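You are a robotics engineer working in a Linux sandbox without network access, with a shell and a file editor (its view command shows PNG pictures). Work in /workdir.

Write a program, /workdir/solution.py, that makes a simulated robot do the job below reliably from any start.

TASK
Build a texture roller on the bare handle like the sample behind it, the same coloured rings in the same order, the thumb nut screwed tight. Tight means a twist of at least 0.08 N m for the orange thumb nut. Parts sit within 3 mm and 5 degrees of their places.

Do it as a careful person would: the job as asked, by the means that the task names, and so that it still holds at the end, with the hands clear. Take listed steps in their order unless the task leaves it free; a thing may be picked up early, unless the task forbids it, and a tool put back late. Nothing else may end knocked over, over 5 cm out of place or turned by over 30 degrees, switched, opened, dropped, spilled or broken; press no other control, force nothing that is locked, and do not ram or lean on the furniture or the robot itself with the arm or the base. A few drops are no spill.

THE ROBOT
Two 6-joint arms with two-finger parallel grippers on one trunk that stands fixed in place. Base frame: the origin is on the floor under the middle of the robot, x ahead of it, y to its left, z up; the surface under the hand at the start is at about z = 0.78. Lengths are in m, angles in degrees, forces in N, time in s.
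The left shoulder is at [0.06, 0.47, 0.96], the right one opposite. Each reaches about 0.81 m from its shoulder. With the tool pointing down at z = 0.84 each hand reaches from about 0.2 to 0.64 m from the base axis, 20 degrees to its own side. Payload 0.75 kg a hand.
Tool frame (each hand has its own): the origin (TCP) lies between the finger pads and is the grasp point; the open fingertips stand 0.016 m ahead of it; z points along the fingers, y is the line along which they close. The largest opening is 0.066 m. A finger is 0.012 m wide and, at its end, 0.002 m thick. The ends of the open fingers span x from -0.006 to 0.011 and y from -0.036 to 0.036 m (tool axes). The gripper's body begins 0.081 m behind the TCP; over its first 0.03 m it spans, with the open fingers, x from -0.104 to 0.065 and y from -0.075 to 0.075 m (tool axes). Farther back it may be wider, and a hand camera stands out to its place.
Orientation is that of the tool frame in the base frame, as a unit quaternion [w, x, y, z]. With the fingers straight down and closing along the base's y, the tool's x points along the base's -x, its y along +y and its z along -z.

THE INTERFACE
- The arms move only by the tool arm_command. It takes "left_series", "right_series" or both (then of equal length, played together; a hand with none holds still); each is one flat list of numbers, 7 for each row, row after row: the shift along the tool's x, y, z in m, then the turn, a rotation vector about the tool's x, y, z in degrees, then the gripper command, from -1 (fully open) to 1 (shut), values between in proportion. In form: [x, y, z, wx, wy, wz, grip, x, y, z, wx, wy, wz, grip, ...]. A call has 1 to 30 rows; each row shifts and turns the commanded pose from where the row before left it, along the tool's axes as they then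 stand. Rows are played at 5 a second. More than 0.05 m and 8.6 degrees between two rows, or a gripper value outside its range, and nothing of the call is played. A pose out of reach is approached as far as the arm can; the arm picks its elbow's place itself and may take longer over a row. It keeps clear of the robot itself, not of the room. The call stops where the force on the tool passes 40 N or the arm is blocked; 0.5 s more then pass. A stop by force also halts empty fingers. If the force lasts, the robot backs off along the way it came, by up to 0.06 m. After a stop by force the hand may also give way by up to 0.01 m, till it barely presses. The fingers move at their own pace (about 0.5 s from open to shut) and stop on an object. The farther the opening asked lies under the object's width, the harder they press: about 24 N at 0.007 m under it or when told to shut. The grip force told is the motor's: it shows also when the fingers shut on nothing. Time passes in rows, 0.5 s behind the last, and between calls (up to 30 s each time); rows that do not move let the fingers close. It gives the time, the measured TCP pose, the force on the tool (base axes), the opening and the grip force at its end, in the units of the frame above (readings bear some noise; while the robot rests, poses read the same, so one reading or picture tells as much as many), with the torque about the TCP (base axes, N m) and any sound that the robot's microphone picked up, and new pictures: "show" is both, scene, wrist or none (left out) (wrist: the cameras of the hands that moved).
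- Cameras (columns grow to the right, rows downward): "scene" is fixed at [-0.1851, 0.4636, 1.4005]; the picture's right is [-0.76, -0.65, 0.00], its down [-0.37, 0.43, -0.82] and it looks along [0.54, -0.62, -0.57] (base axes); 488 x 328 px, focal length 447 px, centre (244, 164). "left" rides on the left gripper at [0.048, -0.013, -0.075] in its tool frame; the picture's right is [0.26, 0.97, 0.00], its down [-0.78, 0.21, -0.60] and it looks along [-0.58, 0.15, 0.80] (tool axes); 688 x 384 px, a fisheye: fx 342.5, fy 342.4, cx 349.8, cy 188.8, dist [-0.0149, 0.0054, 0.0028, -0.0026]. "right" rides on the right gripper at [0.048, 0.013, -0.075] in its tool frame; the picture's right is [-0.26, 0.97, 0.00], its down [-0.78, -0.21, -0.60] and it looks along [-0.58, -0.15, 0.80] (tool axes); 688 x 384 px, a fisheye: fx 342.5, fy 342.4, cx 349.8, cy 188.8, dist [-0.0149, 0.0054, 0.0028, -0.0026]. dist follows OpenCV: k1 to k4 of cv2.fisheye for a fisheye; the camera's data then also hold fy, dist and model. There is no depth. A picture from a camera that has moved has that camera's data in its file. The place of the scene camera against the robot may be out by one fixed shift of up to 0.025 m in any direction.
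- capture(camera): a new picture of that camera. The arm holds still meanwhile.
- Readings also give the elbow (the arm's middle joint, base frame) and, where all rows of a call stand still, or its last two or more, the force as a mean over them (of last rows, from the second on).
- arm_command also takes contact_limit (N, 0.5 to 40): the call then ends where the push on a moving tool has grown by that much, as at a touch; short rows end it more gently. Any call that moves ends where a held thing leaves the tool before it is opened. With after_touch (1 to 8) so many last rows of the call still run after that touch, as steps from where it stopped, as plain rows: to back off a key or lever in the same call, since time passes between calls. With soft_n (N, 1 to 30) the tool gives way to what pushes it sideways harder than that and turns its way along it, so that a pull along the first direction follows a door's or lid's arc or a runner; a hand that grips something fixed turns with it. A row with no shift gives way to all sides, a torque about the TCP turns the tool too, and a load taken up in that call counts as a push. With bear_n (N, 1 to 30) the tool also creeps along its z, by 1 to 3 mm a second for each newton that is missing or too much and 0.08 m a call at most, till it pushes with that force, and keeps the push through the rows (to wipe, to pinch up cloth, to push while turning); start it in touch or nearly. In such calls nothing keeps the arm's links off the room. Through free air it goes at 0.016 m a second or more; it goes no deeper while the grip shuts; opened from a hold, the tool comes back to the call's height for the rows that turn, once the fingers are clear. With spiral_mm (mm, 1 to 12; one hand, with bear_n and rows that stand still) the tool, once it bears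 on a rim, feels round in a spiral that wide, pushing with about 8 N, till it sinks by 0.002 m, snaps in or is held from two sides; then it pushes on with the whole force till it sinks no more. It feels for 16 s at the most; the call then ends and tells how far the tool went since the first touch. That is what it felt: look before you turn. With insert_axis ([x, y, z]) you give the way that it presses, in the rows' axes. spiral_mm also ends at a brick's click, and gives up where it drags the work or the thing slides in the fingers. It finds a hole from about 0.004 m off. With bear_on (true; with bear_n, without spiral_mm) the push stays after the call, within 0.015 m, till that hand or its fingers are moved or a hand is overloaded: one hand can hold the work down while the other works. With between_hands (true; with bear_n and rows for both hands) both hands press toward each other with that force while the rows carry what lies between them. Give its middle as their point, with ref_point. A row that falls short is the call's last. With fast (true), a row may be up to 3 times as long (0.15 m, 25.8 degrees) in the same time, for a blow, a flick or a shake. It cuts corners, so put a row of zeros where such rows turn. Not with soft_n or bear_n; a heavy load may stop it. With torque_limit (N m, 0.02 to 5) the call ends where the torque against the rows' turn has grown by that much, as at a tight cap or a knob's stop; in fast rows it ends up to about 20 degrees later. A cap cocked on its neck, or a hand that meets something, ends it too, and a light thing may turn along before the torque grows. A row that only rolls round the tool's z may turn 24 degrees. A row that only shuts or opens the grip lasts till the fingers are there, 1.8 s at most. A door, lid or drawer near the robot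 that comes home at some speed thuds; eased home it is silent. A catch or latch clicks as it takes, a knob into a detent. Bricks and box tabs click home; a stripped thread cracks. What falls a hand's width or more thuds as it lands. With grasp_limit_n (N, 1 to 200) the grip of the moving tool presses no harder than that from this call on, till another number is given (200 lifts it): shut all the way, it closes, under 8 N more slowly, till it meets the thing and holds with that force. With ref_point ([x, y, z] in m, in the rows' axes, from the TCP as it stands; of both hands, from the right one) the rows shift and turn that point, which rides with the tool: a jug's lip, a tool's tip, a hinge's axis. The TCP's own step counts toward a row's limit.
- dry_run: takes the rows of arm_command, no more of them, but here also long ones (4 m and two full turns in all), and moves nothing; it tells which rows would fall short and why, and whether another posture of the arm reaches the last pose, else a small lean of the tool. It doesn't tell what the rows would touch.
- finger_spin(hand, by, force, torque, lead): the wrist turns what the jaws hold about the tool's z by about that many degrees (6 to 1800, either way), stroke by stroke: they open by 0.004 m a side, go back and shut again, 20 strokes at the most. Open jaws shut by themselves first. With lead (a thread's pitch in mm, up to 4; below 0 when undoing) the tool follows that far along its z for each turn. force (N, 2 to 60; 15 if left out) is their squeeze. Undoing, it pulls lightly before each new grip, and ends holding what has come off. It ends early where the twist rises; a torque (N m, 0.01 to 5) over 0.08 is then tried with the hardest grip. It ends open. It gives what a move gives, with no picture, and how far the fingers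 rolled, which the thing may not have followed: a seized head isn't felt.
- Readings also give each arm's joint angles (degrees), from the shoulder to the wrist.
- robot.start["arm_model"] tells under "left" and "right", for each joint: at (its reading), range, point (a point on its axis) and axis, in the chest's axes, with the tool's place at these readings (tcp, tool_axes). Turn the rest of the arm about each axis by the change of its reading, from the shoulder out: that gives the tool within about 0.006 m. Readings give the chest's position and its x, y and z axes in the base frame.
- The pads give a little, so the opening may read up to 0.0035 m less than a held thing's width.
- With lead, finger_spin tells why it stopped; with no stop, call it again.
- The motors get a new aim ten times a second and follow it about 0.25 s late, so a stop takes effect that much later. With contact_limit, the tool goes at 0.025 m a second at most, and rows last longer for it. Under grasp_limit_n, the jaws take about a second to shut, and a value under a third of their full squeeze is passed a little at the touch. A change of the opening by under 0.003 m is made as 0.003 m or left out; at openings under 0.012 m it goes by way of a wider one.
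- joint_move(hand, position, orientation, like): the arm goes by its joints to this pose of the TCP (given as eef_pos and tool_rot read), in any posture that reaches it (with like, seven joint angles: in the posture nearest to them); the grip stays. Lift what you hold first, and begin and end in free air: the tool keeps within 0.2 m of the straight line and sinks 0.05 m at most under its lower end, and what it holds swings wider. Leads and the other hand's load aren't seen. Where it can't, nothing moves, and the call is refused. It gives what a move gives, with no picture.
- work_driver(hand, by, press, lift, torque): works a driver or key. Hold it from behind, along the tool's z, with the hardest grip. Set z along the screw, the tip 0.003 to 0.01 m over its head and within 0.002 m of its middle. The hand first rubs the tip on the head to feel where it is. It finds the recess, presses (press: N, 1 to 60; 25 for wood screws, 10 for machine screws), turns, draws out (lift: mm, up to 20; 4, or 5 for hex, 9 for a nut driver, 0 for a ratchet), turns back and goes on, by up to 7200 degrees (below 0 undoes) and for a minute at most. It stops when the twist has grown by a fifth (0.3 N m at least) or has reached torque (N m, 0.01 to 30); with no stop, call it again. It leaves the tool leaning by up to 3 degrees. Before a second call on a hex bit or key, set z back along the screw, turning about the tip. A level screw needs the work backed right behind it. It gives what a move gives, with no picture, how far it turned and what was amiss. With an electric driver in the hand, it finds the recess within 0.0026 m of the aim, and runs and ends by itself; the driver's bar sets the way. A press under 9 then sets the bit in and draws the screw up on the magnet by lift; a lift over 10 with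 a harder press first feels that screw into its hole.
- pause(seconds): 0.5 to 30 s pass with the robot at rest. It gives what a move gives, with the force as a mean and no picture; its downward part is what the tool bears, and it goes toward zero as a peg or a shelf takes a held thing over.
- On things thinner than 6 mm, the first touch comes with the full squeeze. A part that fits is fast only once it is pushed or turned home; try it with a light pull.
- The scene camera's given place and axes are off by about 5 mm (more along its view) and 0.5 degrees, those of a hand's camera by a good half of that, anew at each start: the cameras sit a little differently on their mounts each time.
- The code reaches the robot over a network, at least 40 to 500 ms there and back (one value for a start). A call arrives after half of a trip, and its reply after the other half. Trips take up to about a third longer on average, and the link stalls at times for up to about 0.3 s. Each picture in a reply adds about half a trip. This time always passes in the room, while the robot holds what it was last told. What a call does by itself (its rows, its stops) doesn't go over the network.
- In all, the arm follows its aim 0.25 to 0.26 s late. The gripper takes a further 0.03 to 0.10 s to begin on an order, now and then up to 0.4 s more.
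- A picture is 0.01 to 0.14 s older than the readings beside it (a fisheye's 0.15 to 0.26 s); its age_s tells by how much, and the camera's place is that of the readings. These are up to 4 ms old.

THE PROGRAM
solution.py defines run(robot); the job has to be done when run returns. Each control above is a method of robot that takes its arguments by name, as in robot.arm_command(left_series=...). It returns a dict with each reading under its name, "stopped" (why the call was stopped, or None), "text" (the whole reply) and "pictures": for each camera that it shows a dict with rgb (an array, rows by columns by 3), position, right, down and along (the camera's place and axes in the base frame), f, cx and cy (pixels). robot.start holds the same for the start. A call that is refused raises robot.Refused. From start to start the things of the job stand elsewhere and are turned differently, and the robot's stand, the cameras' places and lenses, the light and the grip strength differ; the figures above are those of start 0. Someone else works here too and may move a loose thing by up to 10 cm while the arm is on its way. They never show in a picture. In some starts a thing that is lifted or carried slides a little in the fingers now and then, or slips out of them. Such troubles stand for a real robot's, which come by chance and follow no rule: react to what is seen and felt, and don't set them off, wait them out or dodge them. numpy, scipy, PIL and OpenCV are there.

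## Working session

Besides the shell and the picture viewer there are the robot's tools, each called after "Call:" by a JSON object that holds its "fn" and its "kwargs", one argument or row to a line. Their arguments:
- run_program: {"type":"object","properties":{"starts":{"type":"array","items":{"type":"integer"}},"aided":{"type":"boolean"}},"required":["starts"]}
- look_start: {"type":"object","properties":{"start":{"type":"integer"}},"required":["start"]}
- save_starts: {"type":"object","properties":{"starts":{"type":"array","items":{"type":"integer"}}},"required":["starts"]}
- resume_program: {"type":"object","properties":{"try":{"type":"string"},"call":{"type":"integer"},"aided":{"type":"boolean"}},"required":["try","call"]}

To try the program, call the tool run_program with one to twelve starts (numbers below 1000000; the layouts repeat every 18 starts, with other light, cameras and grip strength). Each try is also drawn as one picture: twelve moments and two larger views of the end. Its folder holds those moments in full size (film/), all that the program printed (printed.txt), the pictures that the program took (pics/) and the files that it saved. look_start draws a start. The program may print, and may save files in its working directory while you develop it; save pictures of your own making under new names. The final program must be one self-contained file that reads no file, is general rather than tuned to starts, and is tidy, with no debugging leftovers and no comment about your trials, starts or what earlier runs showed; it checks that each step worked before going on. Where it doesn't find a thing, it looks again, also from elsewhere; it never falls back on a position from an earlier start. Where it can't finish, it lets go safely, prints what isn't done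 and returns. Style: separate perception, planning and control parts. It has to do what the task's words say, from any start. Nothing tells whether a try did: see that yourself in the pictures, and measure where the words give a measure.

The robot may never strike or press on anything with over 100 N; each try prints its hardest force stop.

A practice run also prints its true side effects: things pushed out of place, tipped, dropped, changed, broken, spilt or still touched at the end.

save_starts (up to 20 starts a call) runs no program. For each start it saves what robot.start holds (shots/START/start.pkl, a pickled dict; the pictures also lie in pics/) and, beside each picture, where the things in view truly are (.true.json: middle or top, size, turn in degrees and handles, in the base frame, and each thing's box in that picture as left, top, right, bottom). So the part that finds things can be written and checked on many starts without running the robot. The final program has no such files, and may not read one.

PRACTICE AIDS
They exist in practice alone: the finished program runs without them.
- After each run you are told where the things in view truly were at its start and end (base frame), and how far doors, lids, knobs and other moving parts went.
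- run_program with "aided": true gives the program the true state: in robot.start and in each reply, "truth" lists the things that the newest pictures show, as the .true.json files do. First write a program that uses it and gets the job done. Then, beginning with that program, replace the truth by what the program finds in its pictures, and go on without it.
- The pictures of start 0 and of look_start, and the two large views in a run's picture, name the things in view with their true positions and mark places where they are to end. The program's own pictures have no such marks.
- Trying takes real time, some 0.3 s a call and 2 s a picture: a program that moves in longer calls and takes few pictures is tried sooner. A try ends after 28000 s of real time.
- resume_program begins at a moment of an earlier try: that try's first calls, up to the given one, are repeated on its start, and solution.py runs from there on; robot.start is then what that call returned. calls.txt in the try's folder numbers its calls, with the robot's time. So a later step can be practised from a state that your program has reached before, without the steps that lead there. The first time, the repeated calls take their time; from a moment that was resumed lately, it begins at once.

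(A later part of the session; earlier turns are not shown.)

```bash
cd /workdir && sed -n 325,426p src/3_perception.py; cat src/6_control.py
```

```text
        return self.thing.jacobian() - self.view.camera.jacobian()

    def agreement(self):
        """The share of the outline that lies on an edge of the picture, from about 0 to 1."""
        pixels, normals, _ = self.project()
        field = self.view.picture.sample(self.view.picture.edge_field(0.8), pixels[None])[0]
        along = field[:, 0] * (normals[:, 0] ** 2 - normals[:, 1] ** 2) + field[:, 1] * 2 * normals.prod(1)
        return float(np.average(along, weights=self.weights))

    def play(self, cov):
        """How the outline as a whole moves with the state, and the covariance of its place in pixels."""
        H = self.project()[2].mean(0) @ self.coupling()
        return H, H @ cov @ H.T + 2.0 * np.eye(2)

    def slide(self, play, limit=90):
        """The shift in pixels at which it fits best: how far the fit exceeds chance, the shift, its covariance."""
        picture = self.view.picture
        pixels, normals, _ = self.project()
        inside = np.nonzero(picture.shows(pixels))[0]
        if len(inside) < View.FEWEST_POINTS:
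            return -1.0, None, None
        reach = int(min(3 + 3.5 * np.sqrt(np.linalg.eigvalsh(play)[1]), limit))
        some = inside[::1 + len(inside) // 200]
        blur = 1.2 if reach < 25 else 2.0
        scores, shifts = picture.match(pixels[some], normals[some], self.weights[some], reach, blur)
        merit = scores - 0.01 * np.einsum('...i,ij,...j', shifts, np.linalg.inv(play), shifts)
        best = np.unravel_index(merit.argmax(), merit.shape)
        rivals = shifts[merit > merit[best] - 0.05] - shifts[best]
        chance = 0.22 + 1.0 / np.sqrt(self.weights[inside].sum())
        return merit[best] - chance, shifts[best], rivals.T @ rivals / len(rivals) * 2 + np.eye(2)


class FingerOutline(Outline):
    """The straight edges of one open finger."""

    def __init__(self, view, tool, side, opening):
        self.view, self.thing = view, tool
        points, directions = [], []
        for start, end in finger_points(FINGER_EDGES, side, opening):
            count = 12 + int(np.linalg.norm(end - start) / (1.5 * MM))
            points.append(np.linspace(start, end, count))
            directions.append(np.tile(unit(end - start), (count, 1)))
        self.points, self.directions = np.vstack(points), np.vstack(directions)
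        self.weights = np.ones(len(self.points))


class View:
    """One picture together with the camera that took it."""

    FEWEST_POINTS = 14

    def __init__(self, scene, camera, picture):
        self.scene, self.camera, self.picture = scene, camera, picture

    def pixels(self, world):
        return self.picture.project(transform(inverse(self.camera.pose), world))

    def sees(self, world):
        """Which points of the world are in the picture and not hidden."""
        camera = self.camera.pose
        visible = ((world - camera[:3, 3]) @ camera[:3, 2] > 0.01) & self.picture.shows(self.pixels(world))
        for other in self.scene.solids():
            into = inverse(other.pose)
            eye = transform(into, camera[:3, 3])
            rays = unit(transform(into, world) - eye)
            near = np.linalg.norm(np.cross(rays, other.shape.middle - eye), axis=1) < other.shape.radius
            for prism in other.shape.prisms:
                tried = np.nonzero(visible & near)[0]
                if len(tried):
                    visible[tried] = ~prism.hides(transform(into, world[tried]), eye)
        return visible

    def outlines(self, things):
        found = (Outline(self, thing) for thing in things)
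        return [outline for outline in found if len(outline) >= self.FEWEST_POINTS]

    def agreement(self, things):
        outlines = self.outlines(things)
        weights = [outline.weights.sum() for outline in outlines]
        return np.average([outline.agreement() for outline in outlines], weights=weights) if outlines else 0.0

    def colour_likeness(self, thing):
        """How much a thing looks like its colour, but for some glare; None if that cannot be told."""
        if thing.kind.colour is None or thing.held:
            return None
        T, skin = thing.pose, thing.shape.skin
        world, normals = transform(T, skin[:, :3]), skin[:, 3:] @ T[:3, :3].T
        facing = (unit(self.camera.pose[:3, 3] - world) * normals).sum(1) > 0.25
        if thing.kind.colour == 'white':
            facing &= normals[:, 2] > 0.3   # white walls take on the colour of the wood
        world = world[facing & self.sees(world)]
        if len(world) < 4:
            return None
        return np.sort(self.picture.likeness(self.pixels(world), thing.kind.colour))[len(world) // 3:].mean()

    def shows_other_face(self, part):
        """Whether a capped part shows its dark hole where the cap should be, or the other way round."""
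        T = part.pose
        facing = unit(self.camera.pose[:3, 3] - transform(T, part.shape.middle)) @ T[:3, 2]
        face = np.vstack([circle(2, 6), circle(16, 12)]) * MM
        world = transform(T, np.c_[face, np.full(len(face), part.shape.height * (facing > 0))])
        seen, levels = self.sees(world), self.picture.read(self.picture.soft, self.pixels(world)).sum(1) + 1


# ----------------------------------------------------------------------------
# Control
# ----------------------------------------------------------------------------

class HeldUp(Trouble):
    """Something is in the way of a hand."""

    def __init__(self, tool):
        super().__init__(f'the {tool.hand} hand is held up')
        self.fingertips = fingertips(tool.pose, tool.opening)


class Arm:
    """Moves one hand. Goals are true poses; commands are in the terms of the arm's readings."""

    MOST_ROWS, ROW_SHIFT, ROW_TURN, WIDEST = 30, 35 * MM, 8 * DEG, 66 * MM
    SAG = 3 * MM          # about how far a free hand hangs below its command
    MOST_LEAD = 16 * MM   # a command farther below or beside the hand is more than friction can explain
    STILL = np.zeros(6)

    def __init__(self, robot, eyes, hand):
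        self.robot, self.eyes, self.hand = robot, eyes, hand
        self.tool = eyes.tools[hand]
        self.command, self.grip = self.tool.read_pose, -1.0

    def send(self, steps, **options):
        """Play steps of the commanded pose along its own axes. Returns why the robot stopped, or None."""
        for first in range(0, len(steps), self.MOST_ROWS):
            some = steps[first:first + self.MOST_ROWS]
            rows = [[*step[:3], *np.degrees(step[3:]), self.grip] for step in some]
            try:
                reply = self.robot.arm_command(**{self.hand + '_series': np.ravel(rows).tolist()}, **options)
            except self.robot.Refused as refusal:
                raise Trouble(f'the robot refused a move: {refusal}') from refusal
            self.eyes.follow(reply)
            stopped = reply['stopped'] or ('a pose is out of reach' if 'out of reach' in reply['text'] else None)
            if stopped:
                self.command = self.tool.read_pose
                return stopped
            for step in some:
                self.command = self.command @ step_pose(step)
        return None

    def play(self, *legs):
        """Go through some lists of commands, and pause after each list."""
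        steps, last = [], self.command
        for leg in legs:
            for command in leg:
                start, d = last, difference(command, last)
                count = 1 + int(max(np.linalg.norm(d[:3]) / self.ROW_SHIFT, np.linalg.norm(d[3:]) / self.ROW_TURN))
                for k in range(1, count + 1):
                    T = displaced(start, d * k / count)
                    steps.append(difference(inverse(last) @ T, np.eye(4)))
                    last = T
            steps.append(self.STILL)
        stopped = self.send(steps)
        if stopped:
            raise Trouble(f'the {self.hand} arm was stopped: {stopped}')

    def aim(self, goal):
        """What the arm reads when its tool is truly at the goal."""
        q = self.tool.posture(goal)
        if q is None:
            raise Trouble(f'the {self.hand} hand cannot reach its goal')
        return self.tool.chain.forward(q)[0]

    def follow(self, legs):
        self.play(*[[self.aim(T) for T in leg] for leg in legs])
        if (self.tool.read_pose - self.command)[2, 3] > 1.5 * self.MOST_LEAD:
            raise self.give_way()

    def shift(self, goal):
        """Go to a near goal in one move, keeping the lead that the command has over the arm."""
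        self.play([displaced(self.command, difference(self.aim(goal), self.tool.read_pose))])

    def settle(self, goal, point=FINGERTIP, aside=1.0 * MM, above=1.0 * MM, below=3.0 * MM, slack=3.0 * MM):
        """Creep till a point of the tool is at its goal; it sinks only while it is in line above that.

        It has also arrived if it comes to rest on something, no more than `slack` too high.
        """
        for count in range(60):
            miss = transform(goal, point) - transform(self.tool.pose, point)
            step = 0.7 * difference(self.aim(goal), self.tool.read_pose)
            off = max(np.hypot(*miss[:2]) / aside, np.linalg.norm(step[3:]) / DEG) / (1 + count / 25)
            if off < 1 and -above < miss[2] < below:
                return
            if miss[2] >= below:
                step[2] = max(step[2], 3 * MM)
            else:
                step[2] = np.clip(step[2], -2.5 * MM, -1 * MM) if miss[2] <= -above and off < 1.5 else 0.0
            lead = (self.command - self.tool.read_pose)[:3, 3]
            if max(-lead[2], np.hypot(*lead[:2])) > self.MOST_LEAD:
                trouble = self.give_way()
                if off < 1.5 and -slack < miss[2] < below:
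                    return
                raise trouble
            self.play([displaced(self.command, step)])
        raise Trouble(f'the {self.hand} hand does not settle')

    def give_way(self):
        """Stop pressing on what is in the way. Returns the trouble to report."""
        self.play([self.tool.read_pose])
        return HeldUp(self.tool)

    def creep(self, goal):
        """Sink to a goal below in small steps, keeping in line."""
        while (self.tool.pose - goal)[2, 3] > 2 * MM:
            stage = raised(goal, max((self.tool.pose - goal)[2, 3] - 30 * MM, 0.0))
            self.settle(stage, aside=1.3 * MM, above=2 * MM, below=6 * MM, slack=0.0)

    def bear_down(self, depth):
        """Put the command so far below the hand, which presses the harder for it."""
        self.play([raised(self.command, (self.tool.read_pose - self.command)[2, 3] - depth)])

    def open_to(self, width=WIDEST):
        self.set_grip(max(-1.0, 1 - 2 * width / self.WIDEST))

    def shut(self):
        self.set_grip(1.0)

    def set_grip(self, grip):
        if grip != self.grip:
            self.grip = grip
            self.send([self.STILL] * 3)

    def holds(self, width):
        return self.grip == 1.0 and 0.8 * width - 2 * MM < self.tool.opening < 1.1 * width + 3 * MM

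    @property
    def rolled(self):
        """The angle of the last joint, counted about the tool's z."""
        return self.tool.chain.roll_sense * self.tool.joints[5]

    def roll(self, angle, per_row, **options):
        count = 1 + int(abs(angle) / per_row - 1e-6)
        return self.send([np.r_[0, 0, 0, 0, 0, angle / count]] * count, **options)

    def turn_about(self, point, angle):
        """Turn about a line along the tool's z through one of its points."""
        self.play([self.command @ upright(*point, angle) @ pose(-point)], [])
```

```bash
cd /workdir && cat src/5_planning.py; cat lg; cat ed.py
```

```text
# ----------------------------------------------------------------------------
# Planning
# ----------------------------------------------------------------------------

JOINT_MARGINS = np.array([3, 3, 10, 10, 10, 10]) * DEG


class Placement(NamedTuple):
    cost: float
    base: Frame         # the handle, or the board when the part is only set down
    place: np.ndarray   # the part's pose in that frame


class Hold(NamedTuple):
    cost: float
    hand: str
    grip: np.ndarray    # the tool's pose in the part's frame


def cheapest(options):
    best = min(options, key=lambda option: option[0], default=(np.inf,))
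    return best if np.isfinite(best[0]) else None


def outward_axis(tool, position):
    """A turn about this axis makes the fingers point away from the shoulder."""
    return unit(np.cross(position - tool.chain.shoulder, UP))


def stretch(tool, T):
    """The cost of a pose that needs a straight elbow or a leaning hand."""
    bend = tool.bend(T)
    if bend < 15 * DEG:
        return np.inf
    return (max(42 * DEG - bend, 0) / (10 * DEG)) ** 2 + (lean(T) / (20 * DEG)) ** 2


def strain(tool, T):
    """The cost of a pose for the whole arm; infinite near a joint's limit or a straight wrist."""
    cost = stretch(tool, T)
    q = tool.posture(T) if np.isfinite(cost) else None
    low, high = tool.chain.limits.T
    if q is None or (np.minimum(q - low, high - q) < JOINT_MARGINS).any() or q[4] < 20 * DEG:
        return np.inf
    return cost + (max(45 * DEG - q[4], 0) / (15 * DEG)) ** 2 + (q[3] / (45 * DEG)) ** 2 + (q[5] / (200 * DEG)) ** 2


class Routes:
    """Poses to look from, to rest in and to screw in, and the ways to them."""

    DOWN_SIGHT = np.array([-35, 0, 185]) * MM
    SIDE_SIGHT = np.array([-140, 0, 110]) * MM
    HEADROOM = 32 * MM
    WOUND_BACK = -150 * DEG

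    def __init__(self, eyes):
        self.eyes = eyes

    @staticmethod
    def rest(hand):
        side = 1 if hand == 'left' else -1
        return hand_pose((0.29, side * 0.38, 1.02), -side * 20 * DEG)

    def viewpoint(self, target, yaw=0.0, sight=DOWN_SIGHT, hands=HANDS):
        """The hand and the pose that best bring a point into a line of sight clear of the fingers."""
        options = []
        for hand, pitch in product(hands, np.arange(0, 31, 5) * DEG):
            tool = self.eyes.tools[hand]
            R = rotation(outward_axis(tool, target) * pitch) @ hand_pose(target, yaw)[:3, :3]
            ray = R @ sight
            T = pose(target + ray * sight[2] / ray[2], R)
            options.append((strain(tool, T), hand, T))
        best = cheapest(options)
        return best[1:] if best else None

    def viewpoints(self, targets, yaws=(0, 50, -50), **options):
        """Views of some points: first all from one side, then from the next."""
        for yaw, target in product(np.radians(yaws), targets):
            found = self.viewpoint(np.asarray(target), yaw, **options)
            if found:
                yield found

    def spinner(self, tool, position):
        """The tool pointing down at a place, with its last joint wound back for a stroke."""
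        T = hand_pose(position)
        q = tool.posture(T)
        return None if q is None else T @ upright(0, 0, 0, self.WOUND_BACK - tool.chain.roll_sense * q[5])

    def eased(self, tool, T):
        """The pose, leaned just as far as it takes to keep the elbow bent."""
        axis = outward_axis(tool, T[:3, 3])
        leaned = (displaced(T, np.r_[0, 0, 0, axis * angle]) for angle in np.arange(60) * DEG)
        return next((each for each in leaned if tool.bend(each) > 26 * DEG), T)

    def route(self, tool, goal):
        """Three legs of poses: up, across above everything that stands on the board, and down."""
        start, goal = tool.pose, self.eased(tool, goal)
        end = tool.posture(goal)
        if end is None:
            raise Trouble(f'the {tool.hand} hand cannot reach its goal')
        distance, swing = np.linalg.norm((goal - start)[:2, 3]), np.abs(end - tool.joints).max()
        count = 1 + int(max(distance / (30 * MM), swing / (7 * DEG)))
        turns = [(tool.parent.pose @ tool.chain.forward(q + tool.error)[0])[:3, :3]
                 for q in np.linspace(tool.joints, end, count + 1)]
        points = np.vstack([*gripper_points(66 * MM)] + [
            transform(part.relative, part.shape.points) for part in self.eyes.parts.values() if part.parent is tool])
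        floor = self.eyes.board.pose[2, 3] if self.eyes.board.known else TABLE_HEIGHT + 40 * MM
        across = []
        for position, R in zip(np.linspace(start[:3, 3], goal[:3, 3], count + 1), turns):
            lowest = position[2] + (points @ R[2]).min()
            across.append(raised(pose(position, R), max(0.0, floor + ROLLER_TOP + self.HEADROOM - lowest)))
        legs = self.plumb_line(start, across[0]), across[1:], self.plumb_line(across[-1], goal)
        return [[self.eased(tool, T) for T in leg] for leg in legs]

    def rise(self, tool, height):
        """One leg straight up."""
        return [[self.eased(tool, T) for T in self.plumb_line(tool.pose, raised(tool.pose, height))]]

    @staticmethod
    def plumb_line(start, end):
        return list(np.linspace(start, end, 2 + int(abs(end[2, 3] - start[2, 3]) / (18 * MM)))[1:])


class Handling:
    """Chooses how to hold one part and where to put it, as things stand now."""

    YAWS = np.arange(0, 360, 15) * DEG
    QUARTERS = YAWS[::6]
    PITCHES = range(0, 41, 10), range(40, 101, 5), range(135, 146, 2)   # for a part upright, toppled, upside down
    HOVER = 7 * MM
    DETOUR = 4.0
    ROOM = 10 * MM   # what a hand needs round it when it moves at speed

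    def __init__(self, eyes, part):
        self.eyes, self.part, self.kind = eyes, part, part.kind
        self.obstacles = [(inverse(thing.pose), prism, transform(thing.pose, (prism.low + prism.high) / 2)[2])
                          for thing in eyes.scene.solids() if thing is not part
                          for prism in thing.shape.prisms if prism.solid is not None]
        self.into_board = inverse(eyes.board.pose)
        self._costs, self._spots = {}, {}

    def distances(self, points, rising=True):
        """How near each point comes to the other things: on its way straight up, or else just where it is."""
        return np.min([prism.distances(transform(into, np.maximum(points, [-np.inf, -np.inf, rising * level])))
                       for into, prism, level in self.obstacles], 0)

    def heights(self, points, margin=0.0):
        local = transform(self.into_board, points)
        return local[:, 2] - floor_height(local, margin)

    def off_floor(self, T):
        """The pose, raised if the fingertips would be in the board or the table."""
        tips = transform(T, gripper_points(self.kind.opening)[0])
        return raised(T, max(0.0, 0.3 * MM - self.heights(tips, 3 * MM).min()))

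    def cost(self, hand, T, rise):
        """The cost of coming straight down on a pose from some height, and of opening the fingers there."""
        key = hand, np.round(T, 4).tobytes()
        if key not in self._costs:
            cost = strain(self.eyes.tools[hand], raised(T, rise))
            self._costs[key] = cost + self.crowding(T) + self.blindness(hand, T) if np.isfinite(cost) else cost
        return self._costs[key]

    def blindness(self, hand, T):
        """The cost of a camera that looks out over the board and not down on it."""
        from_plumb = np.arccos(-T[2, :3] @ self.eyes.cameras[hand].relative[:3, 2])
        return (max(from_plumb - 55 * DEG, 0) / (15 * DEG)) ** 2

    def crowding(self, T):
        fingers, body = (transform(T, points) for points in gripper_points(self.kind.opening))
        distances = self.distances(np.vstack([fingers, body]))
        finger_room = distances[:len(fingers)].min()
        off_base = np.maximum(body[:, 0] - BASE_FRONT, body[:, 2] - BASE_TOP)
        body_room = min(distances[len(fingers):].min(), self.heights(body).min(), off_base.min())
        if finger_room < 0.8 * MM or body_room < 4 * MM:
            return np.inf
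        tips = fingertips(T, self.kind.opening)
        snagged = sum(np.linalg.norm((tips - snag)[:, :2], axis=1).min() < 12 * MM for snag in self.part.snags)
        return (3 * MM / finger_room) ** 2 + (12 * MM / body_room) ** 2 + 2 * snagged

    def narrows(self, T):
        """The height above a pose from which the hand has to creep down, for want of room beside something."""
        points = transform(T, np.vstack(gripper_points(self.kind.opening)))
        heights = np.arange(0, 2 * ROLLER_TOP, 5 * MM)
        return next((height for height in heights if self.distances(points + height * UP).min() > self.ROOM), 0.0)

    def way_out(self, T):
        """The shift along the floor that takes the part, gripped at `T`, away from something tall beside or over it."""
        own = transform(self.part.pose, self.part.shape.points)
        both = np.vstack([own, transform(T, np.vstack(gripper_points(self.kind.width)))])

        def cost(shift):
            above = self.distances(own + shift + 25 * MM * UP).min()
            beside = min(self.distances(both + share * shift, rising=False).min() for share in (0.5, 1.0))
            return max(self.ROOM - above, 0) + 2 * shift.any() * max(1 * MM - beside, 0) + 0.2 * np.linalg.norm(shift)

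        return min((np.r_[step, 0] * MM for size in (0, 16, 32, 48) for step in circle(size, 12)), key=cost)

    def hold(self, near=None):
        """The hand and the grip that are best for both taking the part and putting it in its next place.

        A tool that is already `near` is kept as it stands unless that costs much more.
        """
        part, kind, best = self.part, self.kind, Hold(np.inf, None, None)
        pitches = self.PITCHES[round(tilt(part.pose) / (90 * DEG))]
        yaws = self.QUARTERS if part.name == 'core' else self.YAWS
        for pitch, sign, yaw, hand in product(np.radians(pitches), (1, -1), yaws, HANDS):
            ideal = part.pose @ hand_pose(UP * kind.waist, yaw, sign * pitch) @ pose(UP * kind.bite - FINGERTIP)
            T = self.off_floor(ideal)
            slantwise = kind.square and yaw not in self.QUARTERS
            cost = ((T - ideal)[2, 3] / (2 * MM)) ** 2 + 4 * slantwise
            if near:
                turn = np.linalg.norm(difference(T, near.pose)[3:])
                cost += 3 * min(turn / (45 * DEG) + (hand != near.hand), 1.0) ** 2
            tool = self.eyes.tools[hand]
            if abs(T[2, 1]) > 0.35 or T[2, 2] > -0.5 or cost + stretch(tool, T) >= best.cost:
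                continue
            cost += self.cost(hand, T, 20 * MM)
            if cost >= best.cost or np.isinf(stretch(tool, raised(T, self.narrows(T)))):
                continue
            grip = inverse(part.pose) @ T
            placement = self.placement(hand, grip)
            if placement and cost + placement.cost < best.cost:
                best = Hold(cost + placement.cost, hand, grip)
        if best.hand is None:
            raise Trouble(f'no hand can take the {part.name}')
        return best

    def placement(self, hand, grip):
        """On the axle if the hand gets there well with this grip, else where it can be taken up better."""
        if tilt(grip) < 73 * DEG:
            return self.on_its_side(hand, grip)
        direct = self.on_axle(hand, grip)
        if direct and direct.cost < self.DETOUR:
            return direct
        return cheapest(option for option in (direct, self.on_board(hand, grip)) if option)

    def on_axle(self, hand, grip):
        handle, core = self.eyes.handle, self.eyes.parts['core']
        keyed = self.kind.square and self.part is not core
        places = [upright(0, 0, self.kind.let_go, yaw)
                  for yaw in (heading(core.relative) + self.QUARTERS if keyed else self.YAWS)]
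        rise = AXLE_TOP + self.HOVER - self.kind.let_go
        return cheapest(Placement(self.cost(hand, handle.pose @ place @ grip, rise), handle, place) for place in places)

    def on_board(self, hand, grip):
        board = self.eyes.board
        options = []
        for (onward, spot), yaw in product(self.free_spots(hand), self.YAWS):
            place = upright(*spot, yaw)
            T = self.off_floor(board.pose @ place @ grip)
            options.append(Placement(self.DETOUR + onward + self.cost(hand, T, 20 * MM), board, place))
        return cheapest(options)

    def on_its_side(self, hand, grip):
        """For a part held from below: so nearly on its side that it tips there, and can then be taken by its top."""
        board, shape = self.eyes.board, self.part.shape
        attitude = shape.rested(rotation(unit(np.cross(UP, grip[:3, 2])) * 103 * DEG))
        spots = [transform(self.part.within(board), shape.middle)] + [spot for _, spot in self.free_spots(hand)]
        options = []
        for spot, yaw in product(spots, self.YAWS):
            place = upright(*spot[:2], floor_height(spot), yaw) @ attitude
            cost = self.cost(hand, self.off_floor(board.pose @ place @ grip), 20 * MM)
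            if np.isfinite(cost):
                options.append(Placement(cost + self.retaking(board.pose @ place), board, place))
        return cheapest(options)

    def retaking(self, T):
        """The least cost of coming slantwise at the top of a part that lies on its side."""
        middle, top = transform(T, self.part.shape.middle), np.arctan2(T[1, 2], T[0, 2])
        ways = hand_pose(middle, top, 40 * DEG), hand_pose(middle, top + np.pi, -40 * DEG)
        return min(self.cost(hand, way @ pose(UP * self.kind.bite - FINGERTIP), 20 * MM)
                   for hand, way in product(HANDS, ways))

    def as_it_hangs(self, hand):
        """A place on the board for the part in its present attitude."""
        board, spot = self.eyes.board, self.free_spots(hand)[0][1]
        return Placement(np.inf, board, pose(spot) @ self.part.shape.rested(self.part.within(board)[:3, :3]))

    def free_spots(self, hand):
        """Bare spots of the board that this hand reaches, each with the cost of the way on to the axle."""
        if hand not in self._spots:
            board, label, tools = self.eyes.board, self.eyes.label, self.eyes.tools
            spots = np.array(list(product(np.arange(-96, 97, 12), np.arange(-240, 241, 12), [0]))) * MM
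            world = transform(board.pose, spots)
            room = np.minimum(self.distances(world), label.shape.prisms[0].distances(spots)) - self.part.shape.width / 2
            axle = transform(self.eyes.handle.pose, UP * (AXLE_TOP + self.HOVER + self.kind.waist))
            last_leg = {each: self.reach(tools[each], axle, 25 * DEG) for each in HANDS}
            options = []
            for spot, place, gap in zip(spots, world + UP * (self.kind.waist + 20 * MM), room):
                if gap > 8 * MM:
                    onward = min(self.reach(tools[each], place, 0) + last_leg[each] for each in HANDS)
                    onward += (10 * MM / gap) ** 2
                    options.append((onward + self.reach(tools[hand], place, 25 * DEG), onward, spot))
            options.sort(key=lambda option: option[0])
            self._spots[hand] = [option[1:] for option in options[:4:3]]
        return self._spots[hand]

    @staticmethod
    def reach(tool, position, most):
        """The least stretch with which the fingertips get to a place, leaning no more than `most`."""
        axis = outward_axis(tool, position)
        return min(stretch(tool, pose(position, rotation(axis * pitch) @ DOWNWARD) @ pose(-FINGERTIP * UP))
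                   for pitch in np.arange(0, most + DEG, 12 * DEG))
#!/bin/bash
# lg run from to : compact log
awk -v a=${2:-0} -v b=${3:-99999} '$1>=a && $1<=b' /workdir/runs/$1*/log.txt | sed -E 's/ +/ /g; s/\[ /[/g; s/\.( |\])/\1/g; s/ lag .*q / q/' | grep -vE "${4:- (take|deliver|thread_on|mount|stock) }" | cut -d' ' -f2,4- | cut -c1-200
def sub(f,a,b):
    import glob
    f=glob.glob(f'/workdir/src/{f}_*.py')[0] if isinstance(f,int) else f
    s=open(f).read();assert s.count(a)==1,(f,a[:80],s.count(a));open(f,'w').write(s.replace(a,b))
```

```bash
cd /workdir && for r in runs/0[3-5]*; do [ -f $r/log.txt ] && grep -hE "watch (True|False) washer" $r/log.txt | grep -E "washer\[board\]|unknown" | sed -E "s|^|$(basename $r) |"; done | awk '{for(i=1;i<=NF;i++) if($i ~ /^b-?[0-9]/) print substr($i,2), $1}' | sort -n | awk '{printf "%s(%s) ", $1, substr($2,1,3) substr($2,10)}' | cut -c1-5000; echo; ls runs/051_start114 | head -80 | tr '\n' ' '
```

```text
0.00(051114) 0.00(051114) 0.00(051114) 0.00(051114) 0.00(051114) 0.00(051114) 0.00(051114) 0.00(051114) 0.00(051114) 0.00(051114) 0.00(051114) 0.00(051114) 0.00(051114) 0.00(051114) 0.00(051114) 0.00(051114) 0.00(051114) 0.00(051114) 0.00(051114) 0.00(051116) 0.00(051116) 0.00(051117) 0.00(051117) 0.00(051117) 0.00(051117) 0.00(051117) 0.00(051118) 0.00(051118) 0.00(051118) 0.00(051118) 0.00(051118) 0.00(051118) 0.00(051118) 0.00(051118) 0.00(051118) 0.00(051118) 0.00(051118) 0.00(051118) 0.00(051118) 0.00(051118) 0.00(051118) 0.00(051118) 0.00(051118) 0.00(051118) 0.00(051118) 0.00(051118) 0.00(051118) 0.00(051118) 0.00(051118) 0.00(051118) 0.46(051114) 0.46(051114) 0.46(051118) 0.47(051114) 0.48(051114) 0.48(051114) 0.48(051114) 0.48(051117) 0.50(051117) 0.50(051118) 0.51(051114) 0.51(051117) 0.51(051118) 0.52(051114)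 0.52(051117) 0.52(051118) 0.52(051118) 0.53(051114) 0.53(051114) 0.53(051117) 0.57(051114) 0.57(051114) 0.57(051114) 0.57(051114) 0.57(051114) 0.58(051114) 0.65(051118) 0.65(051118) 0.66(051114) 0.67(051114) 0.67(051114) 0.67(051116) 0.67(051117) 0.67(051117) 0.67(051118) 0.67(051118) 0.69(051118) 0.69(051118) 0.69(051118) 0.70(051114) 0.70(051114) 0.70(051114) 0.71(051114) 0.71(051117) 0.72(051118) 0.73(051114) 0.73(051116) 0.75(051114) 0.75(051114) 0.79(051115) 0.81(03394) 0.81(04185) 0.82(051115) 0.83(051114) 0.84(030202) 0.84(03395) 0.84(04185) 0.84(048111) 0.85(038107) 0.85(051115) 0.86(030203) 0.87(038107) 0.87(048113) 0.88(038104) 0.88(0451403) 0.89(038103) 0.89(0451403) 0.89(051116) 0.90(038103) 0.90(038104) 0.90(038104) 0.91(048112) 0.91(048113) 0.91(051115) 0.92(030203) 0.92(030203) 0.92(03395) 0.92(03396) 0.92(048113) 0.92(051118) 0.93(038106) 0.93(048112) 0.93(051117) 0.93(051119) 0.94(03394) 0.94(03395) 0.94(038102) 0.94(038105) 0.94(048113) 0.94(051117) 0.95(038101) 0.95(038104) 0.95(04185) 0.95(048110) 0.96(030208) 0.96(038105) 0.96(04185) 0.96(048112) 0.96(048112) 0.96(051115) 0.97(03394) 0.97(038103) 0.97(051114) 0.97(051117) 0.97(051119) 0.98(03394) 0.98(03395) 0.98(038105) 0.98(051116) 0.98(051117) 0.99(038101) 0.99(038101) 0.99(038106) 0.99(051119) 1.00(030203) 1.00(038100) 1.00(038102) 1.01(030202) 1.01(030202) 1.01(038102) 1.01(048111) 1.02(030202) 1.02(038101) 1.02(04185) 1.03(038102) 1.03(048110) 1.03(051117) 1.04(030209) 1.04(04185) 1.05(03396) 1.07(038103) 1.08(038100) 1.08(051118) 1.10(038105) 1.10(051114) 1.12(030208) 1.12(04185) 1.13(030209) 1.14(051119) 1.15(051119) 

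calls.txt film film.png job_black_215.pkl job_blue_39.pkl job_core_14.pkl job_disc_271.pkl job_green_182.pkl job_red_148.pkl job_washer_297.pkl job_yellow_94.pkl log.txt o0000_fixleft.jpg o0003_fixleft.jpg o0003_stock.jpg o0005_stock.jpg o0007_stock.jpg o0009_stock.jpg o0012_fixright.jpg o0012_stock.jpg o0014_stock.jpg o0017_core.jpg o0017_stock.jpg o0019_core.jpg o0019_stock.jpg o0024_core.jpg o0030_core.jpg o0036_core.jpg o0039_core.jpg o0043_blue.jpg o0043_stock.jpg o0045_blue.jpg o0045_stock.jpg o0052_blue.jpg o0062_blue.jpg o0069_blue.jpg o0091_blue.jpg o0094_blue.jpg o0096_stock.jpg o0096_yellow.jpg o0098_stock.jpg o0098_yellow.jpg o0108_find.jpg o0110_stock.jpg o0110_yellow.jpg o0114_stock.jpg o0114_yellow.jpg o0116_stock.jpg o0116_yellow.jpg o0122_yellow.jpg o0129_yellow.jpg o0145_yellow.jpg o0148_yellow.jpg o0150_red.jpg o0150_stock.jpg o0152_red.jpg o0152_stock.jpg o0158_red.jpg o0161_red.jpg o0179_red.jpg o0182_red.jpg o0184_green.jpg o0184_stock.jpg o0186_green.jpg o0186_stock.jpg o0192_green.jpg o0197_green.jpg o0212_green.jpg o0215_green.jpg o0217_black.jpg o0217_stock.jpg o0219_black.jpg o0219_stock.jpg o0230_find.jpg o0232_black.jpg o0232_stock.jpg o0236_black.jpg o0236_stock.jpg o0238_black.jpg o0238_stock.jpg 
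```

```bash
cd /workdir && for s in 114 118; do echo == $s; grep -nE "DROP|find |confirm|PRINT" runs/051_start$s/log.txt | sed -E 's/ +/ /g; s/\[ /[/g' | awk '/DROP washer/{f=1} f' | cut -c1-190 | head -32; done
```

```text
== 114
255: 307 449 PRINT DROP washer[right] [-46.3 -26.9] z142.2 yaw72 tilt0.4 inhand[3. 0. 11.6]
258: 309 452 PRINT Trying again, as practice drop.
259: 309 452 PRINT The washer has slipped out of the fingers.
262: 313 460 find False washer unknown b0.00 TRUE [-45. -26.] z[14. 17.] yaw-18.0 tilt0
264: 315 463 find False washer unknown b0.00 TRUE [-45. -26.] z[14. 17.] yaw-18.0 tilt0
266: 317 468 find False washer unknown b0.00 TRUE [-45. -26.] z[14. 17.] yaw-18.0 tilt0
268: 319 472 find False washer unknown b0.00 TRUE [-45. -26.] z[14. 17.] yaw-18.0 tilt0
270: 323 481 find False washer unknown b0.00 TRUE [-45. -26.] z[14. 17.] yaw-18.0 tilt0
272: 326 488 find False washer unknown b0.00 TRUE [-45. -26.] z[14. 17.] yaw-18.0 tilt0
274: 328 493 find False washer unknown b0.00 TRUE [-45. -26.] z[14. 17.] yaw-18.0 tilt0
276: 330 496 find False washer unknown b0.00 TRUE [-45. -26.] z[14. 17.] yaw-18.0 tilt0
278: 332 501 find False washer unknown b0.00 TRUE [-45. -26.] z[14. 17.] yaw-18.0 tilt0
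280: 334 505 find False washer unknown b0.00 TRUE [-45. -26.] z[14. 17.] yaw-18.0 tilt0
282: 337 514 find False washer unknown b0.00 TRUE [-45. -26.] z[14. 17.] yaw-18.0 tilt0
284: 340 522 find False washer unknown b0.00 TRUE [-45. -26.] z[14. 17.] yaw-18.0 tilt0
286: 343 530 find True washer[board] [52.7 -82.9] z14.9 yaw-1 tilt11.8 b0.87 TRUE [-45. -26.] z[14. 17.] yaw-18.0 tilt0
287: 343 530 confirm washer 0.66
291: 349 548 find True washer[board] [53.1 -82.3] z15.2 yaw-1 tilt15.9 b0.84 TRUE [-45. -26.] z[14. 17.] yaw-18.0 tilt0
292: 349 548 confirm washer 0.66
296: 354 562 find True washer[board] [146.1 -312.6] z2.0 yaw1 tilt14.7 b0.77 TRUE [-45. -26.] z[14. 17.] yaw-18.0 tilt0
297: 354 562 confirm washer 0.66
311: 370 590 PRINT Trying again, as the right hand is held up.
321: 374 599 PRINT Trying again, as the washer has moved.
330: 379 631 PRINT Trying again, as the washer has moved.
333: 383 642 find False washer unknown b0.00 TRUE [-45. -26.] z[14. 17.] yaw-18.0 tilt0
335: 385 645 find False washer unknown b0.00 TRUE [-45. -26.] z[14. 17.] yaw-18.0 tilt0
337: 387 649 find False washer unknown b0.00 TRUE [-45. -26.] z[14. 17.] yaw-18.0 tilt0
339: 389 653 find False washer unknown b0.00 TRUE [-45. -26.] z[14. 17.] yaw-18.0 tilt0
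341: 391 657 find False washer unknown b0.00 TRUE [-45. -26.] z[14. 17.] yaw-18.0 tilt0
343: 394 666 find False washer unknown b0.00 TRUE [-45. -26.] z[14. 17.] yaw-18.0 tilt0
345: 397 674 find False washer unknown b0.00 TRUE [-45. -26.] z[14. 17.] yaw-18.0 tilt0
347: 399 678 find False washer unknown b0.00 TRUE [-45. -26.] z[14. 17.] yaw-18.0 tilt0
== 118
273: 324 501 PRINT DROP washer[right] [-46.8 -45.4] z141.9 yaw27 tilt0.1 inhand[3.2 -0. 13.4]
276: 326 504 PRINT Trying again, as practice drop.
277: 326 504 PRINT The washer has slipped out of the fingers.
280: 330 510 find False washer unknown b0.00 TRUE [-46. -46.] z[14. 17.] yaw-38.0 tilt0
282: 332 514 find False washer unknown b0.00 TRUE [-46. -46.] z[14. 17.] yaw-38.0 tilt0
284: 334 519 find False washer unknown b0.00 TRUE [-46. -46.] z[14. 17.] yaw-38.0 tilt0
286: 336 523 find False washer unknown b0.00 TRUE [-46. -46.] z[14. 17.] yaw-38.0 tilt0
288: 340 532 find False washer unknown b0.00 TRUE [-46. -46.] z[14. 17.] yaw-38.0 tilt0
290: 343 540 find False washer unknown b0.00 TRUE [-46. -46.] z[14. 17.] yaw-38.0 tilt0
292: 345 544 find False washer unknown b0.00 TRUE [-46. -46.] z[14. 17.] yaw-38.0 tilt0
294: 347 547 find False washer unknown b0.00 TRUE [-46. -46.] z[14. 17.] yaw-38.0 tilt0
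296: 349 552 find False washer unknown b0.00 TRUE [-46. -46.] z[14. 17.] yaw-38.0 tilt0
298: 351 556 find False washer unknown b0.00 TRUE [-46. -46.] z[14. 17.] yaw-38.0 tilt0
300: 354 565 find True washer[board] [-86.2 282.1] z3.5 yaw1 tilt12.1 b0.83 TRUE [-46. -46.] z[14. 17.] yaw-38.0 tilt0
301: 354 565 confirm washer 0.8
305: 359 576 find False washer unknown b0.00 TRUE [-46. -46.] z[14. 17.] yaw-38.0 tilt0
307: 362 584 find True washer[board] [52.1 -84. ] z14.8 yaw-1 tilt10.9 b0.83 TRUE [-46. -46.] z[14. 17.] yaw-38.0 tilt0
308: 362 584 confirm washer 0.66
312: 368 602 find True washer[board] [52.9 -82.6] z15.1 yaw-1 tilt15.2 b0.85 TRUE [-46. -46.] z[14. 17.] yaw-38.0 tilt0
313: 368 602 confirm washer 0.66
317: 373 617 find True washer[board] [148.7 -312.5] z0.7 yaw1 tilt11.3 b0.67 TRUE [-46. -46.] z[14. 17.] yaw-38.0 tilt0
318: 373 617 confirm washer 0.66
332: 392 650 PRINT Trying again, as the right hand is held up.
343: 403 670 PRINT Trying again, as the right hand is held up.
348: 405 680 PRINT Trying again, as the washer is no longer where it was.
351: 408 687 find False washer unknown b0.00 TRUE [-46. -46.] z[14. 17.] yaw-38.0 tilt0
353: 410 690 find False washer unknown b0.00 TRUE [-46. -46.] z[14. 17.] yaw-38.0 tilt0
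355: 412 694 find True washer[board] [171.8 -289.9] z1.9 yaw2 tilt20.6 b0.83 TRUE [-46. -46.] z[14. 17.] yaw-38.0 tilt0
356: 412 694 confirm washer 0.8
360: 416 704 find False washer unknown b0.00 TRUE [-46. -46.] z[14. 17.] yaw-38.0 tilt0
362: 418 708 find False washer unknown b0.00 TRUE [-46. -46.] z[14. 17.] yaw-38.0 tilt0
364: 421 717 find False washer unknown b0.00 TRUE [-46. -46.] z[14. 17.] yaw-38.0 tilt0
```

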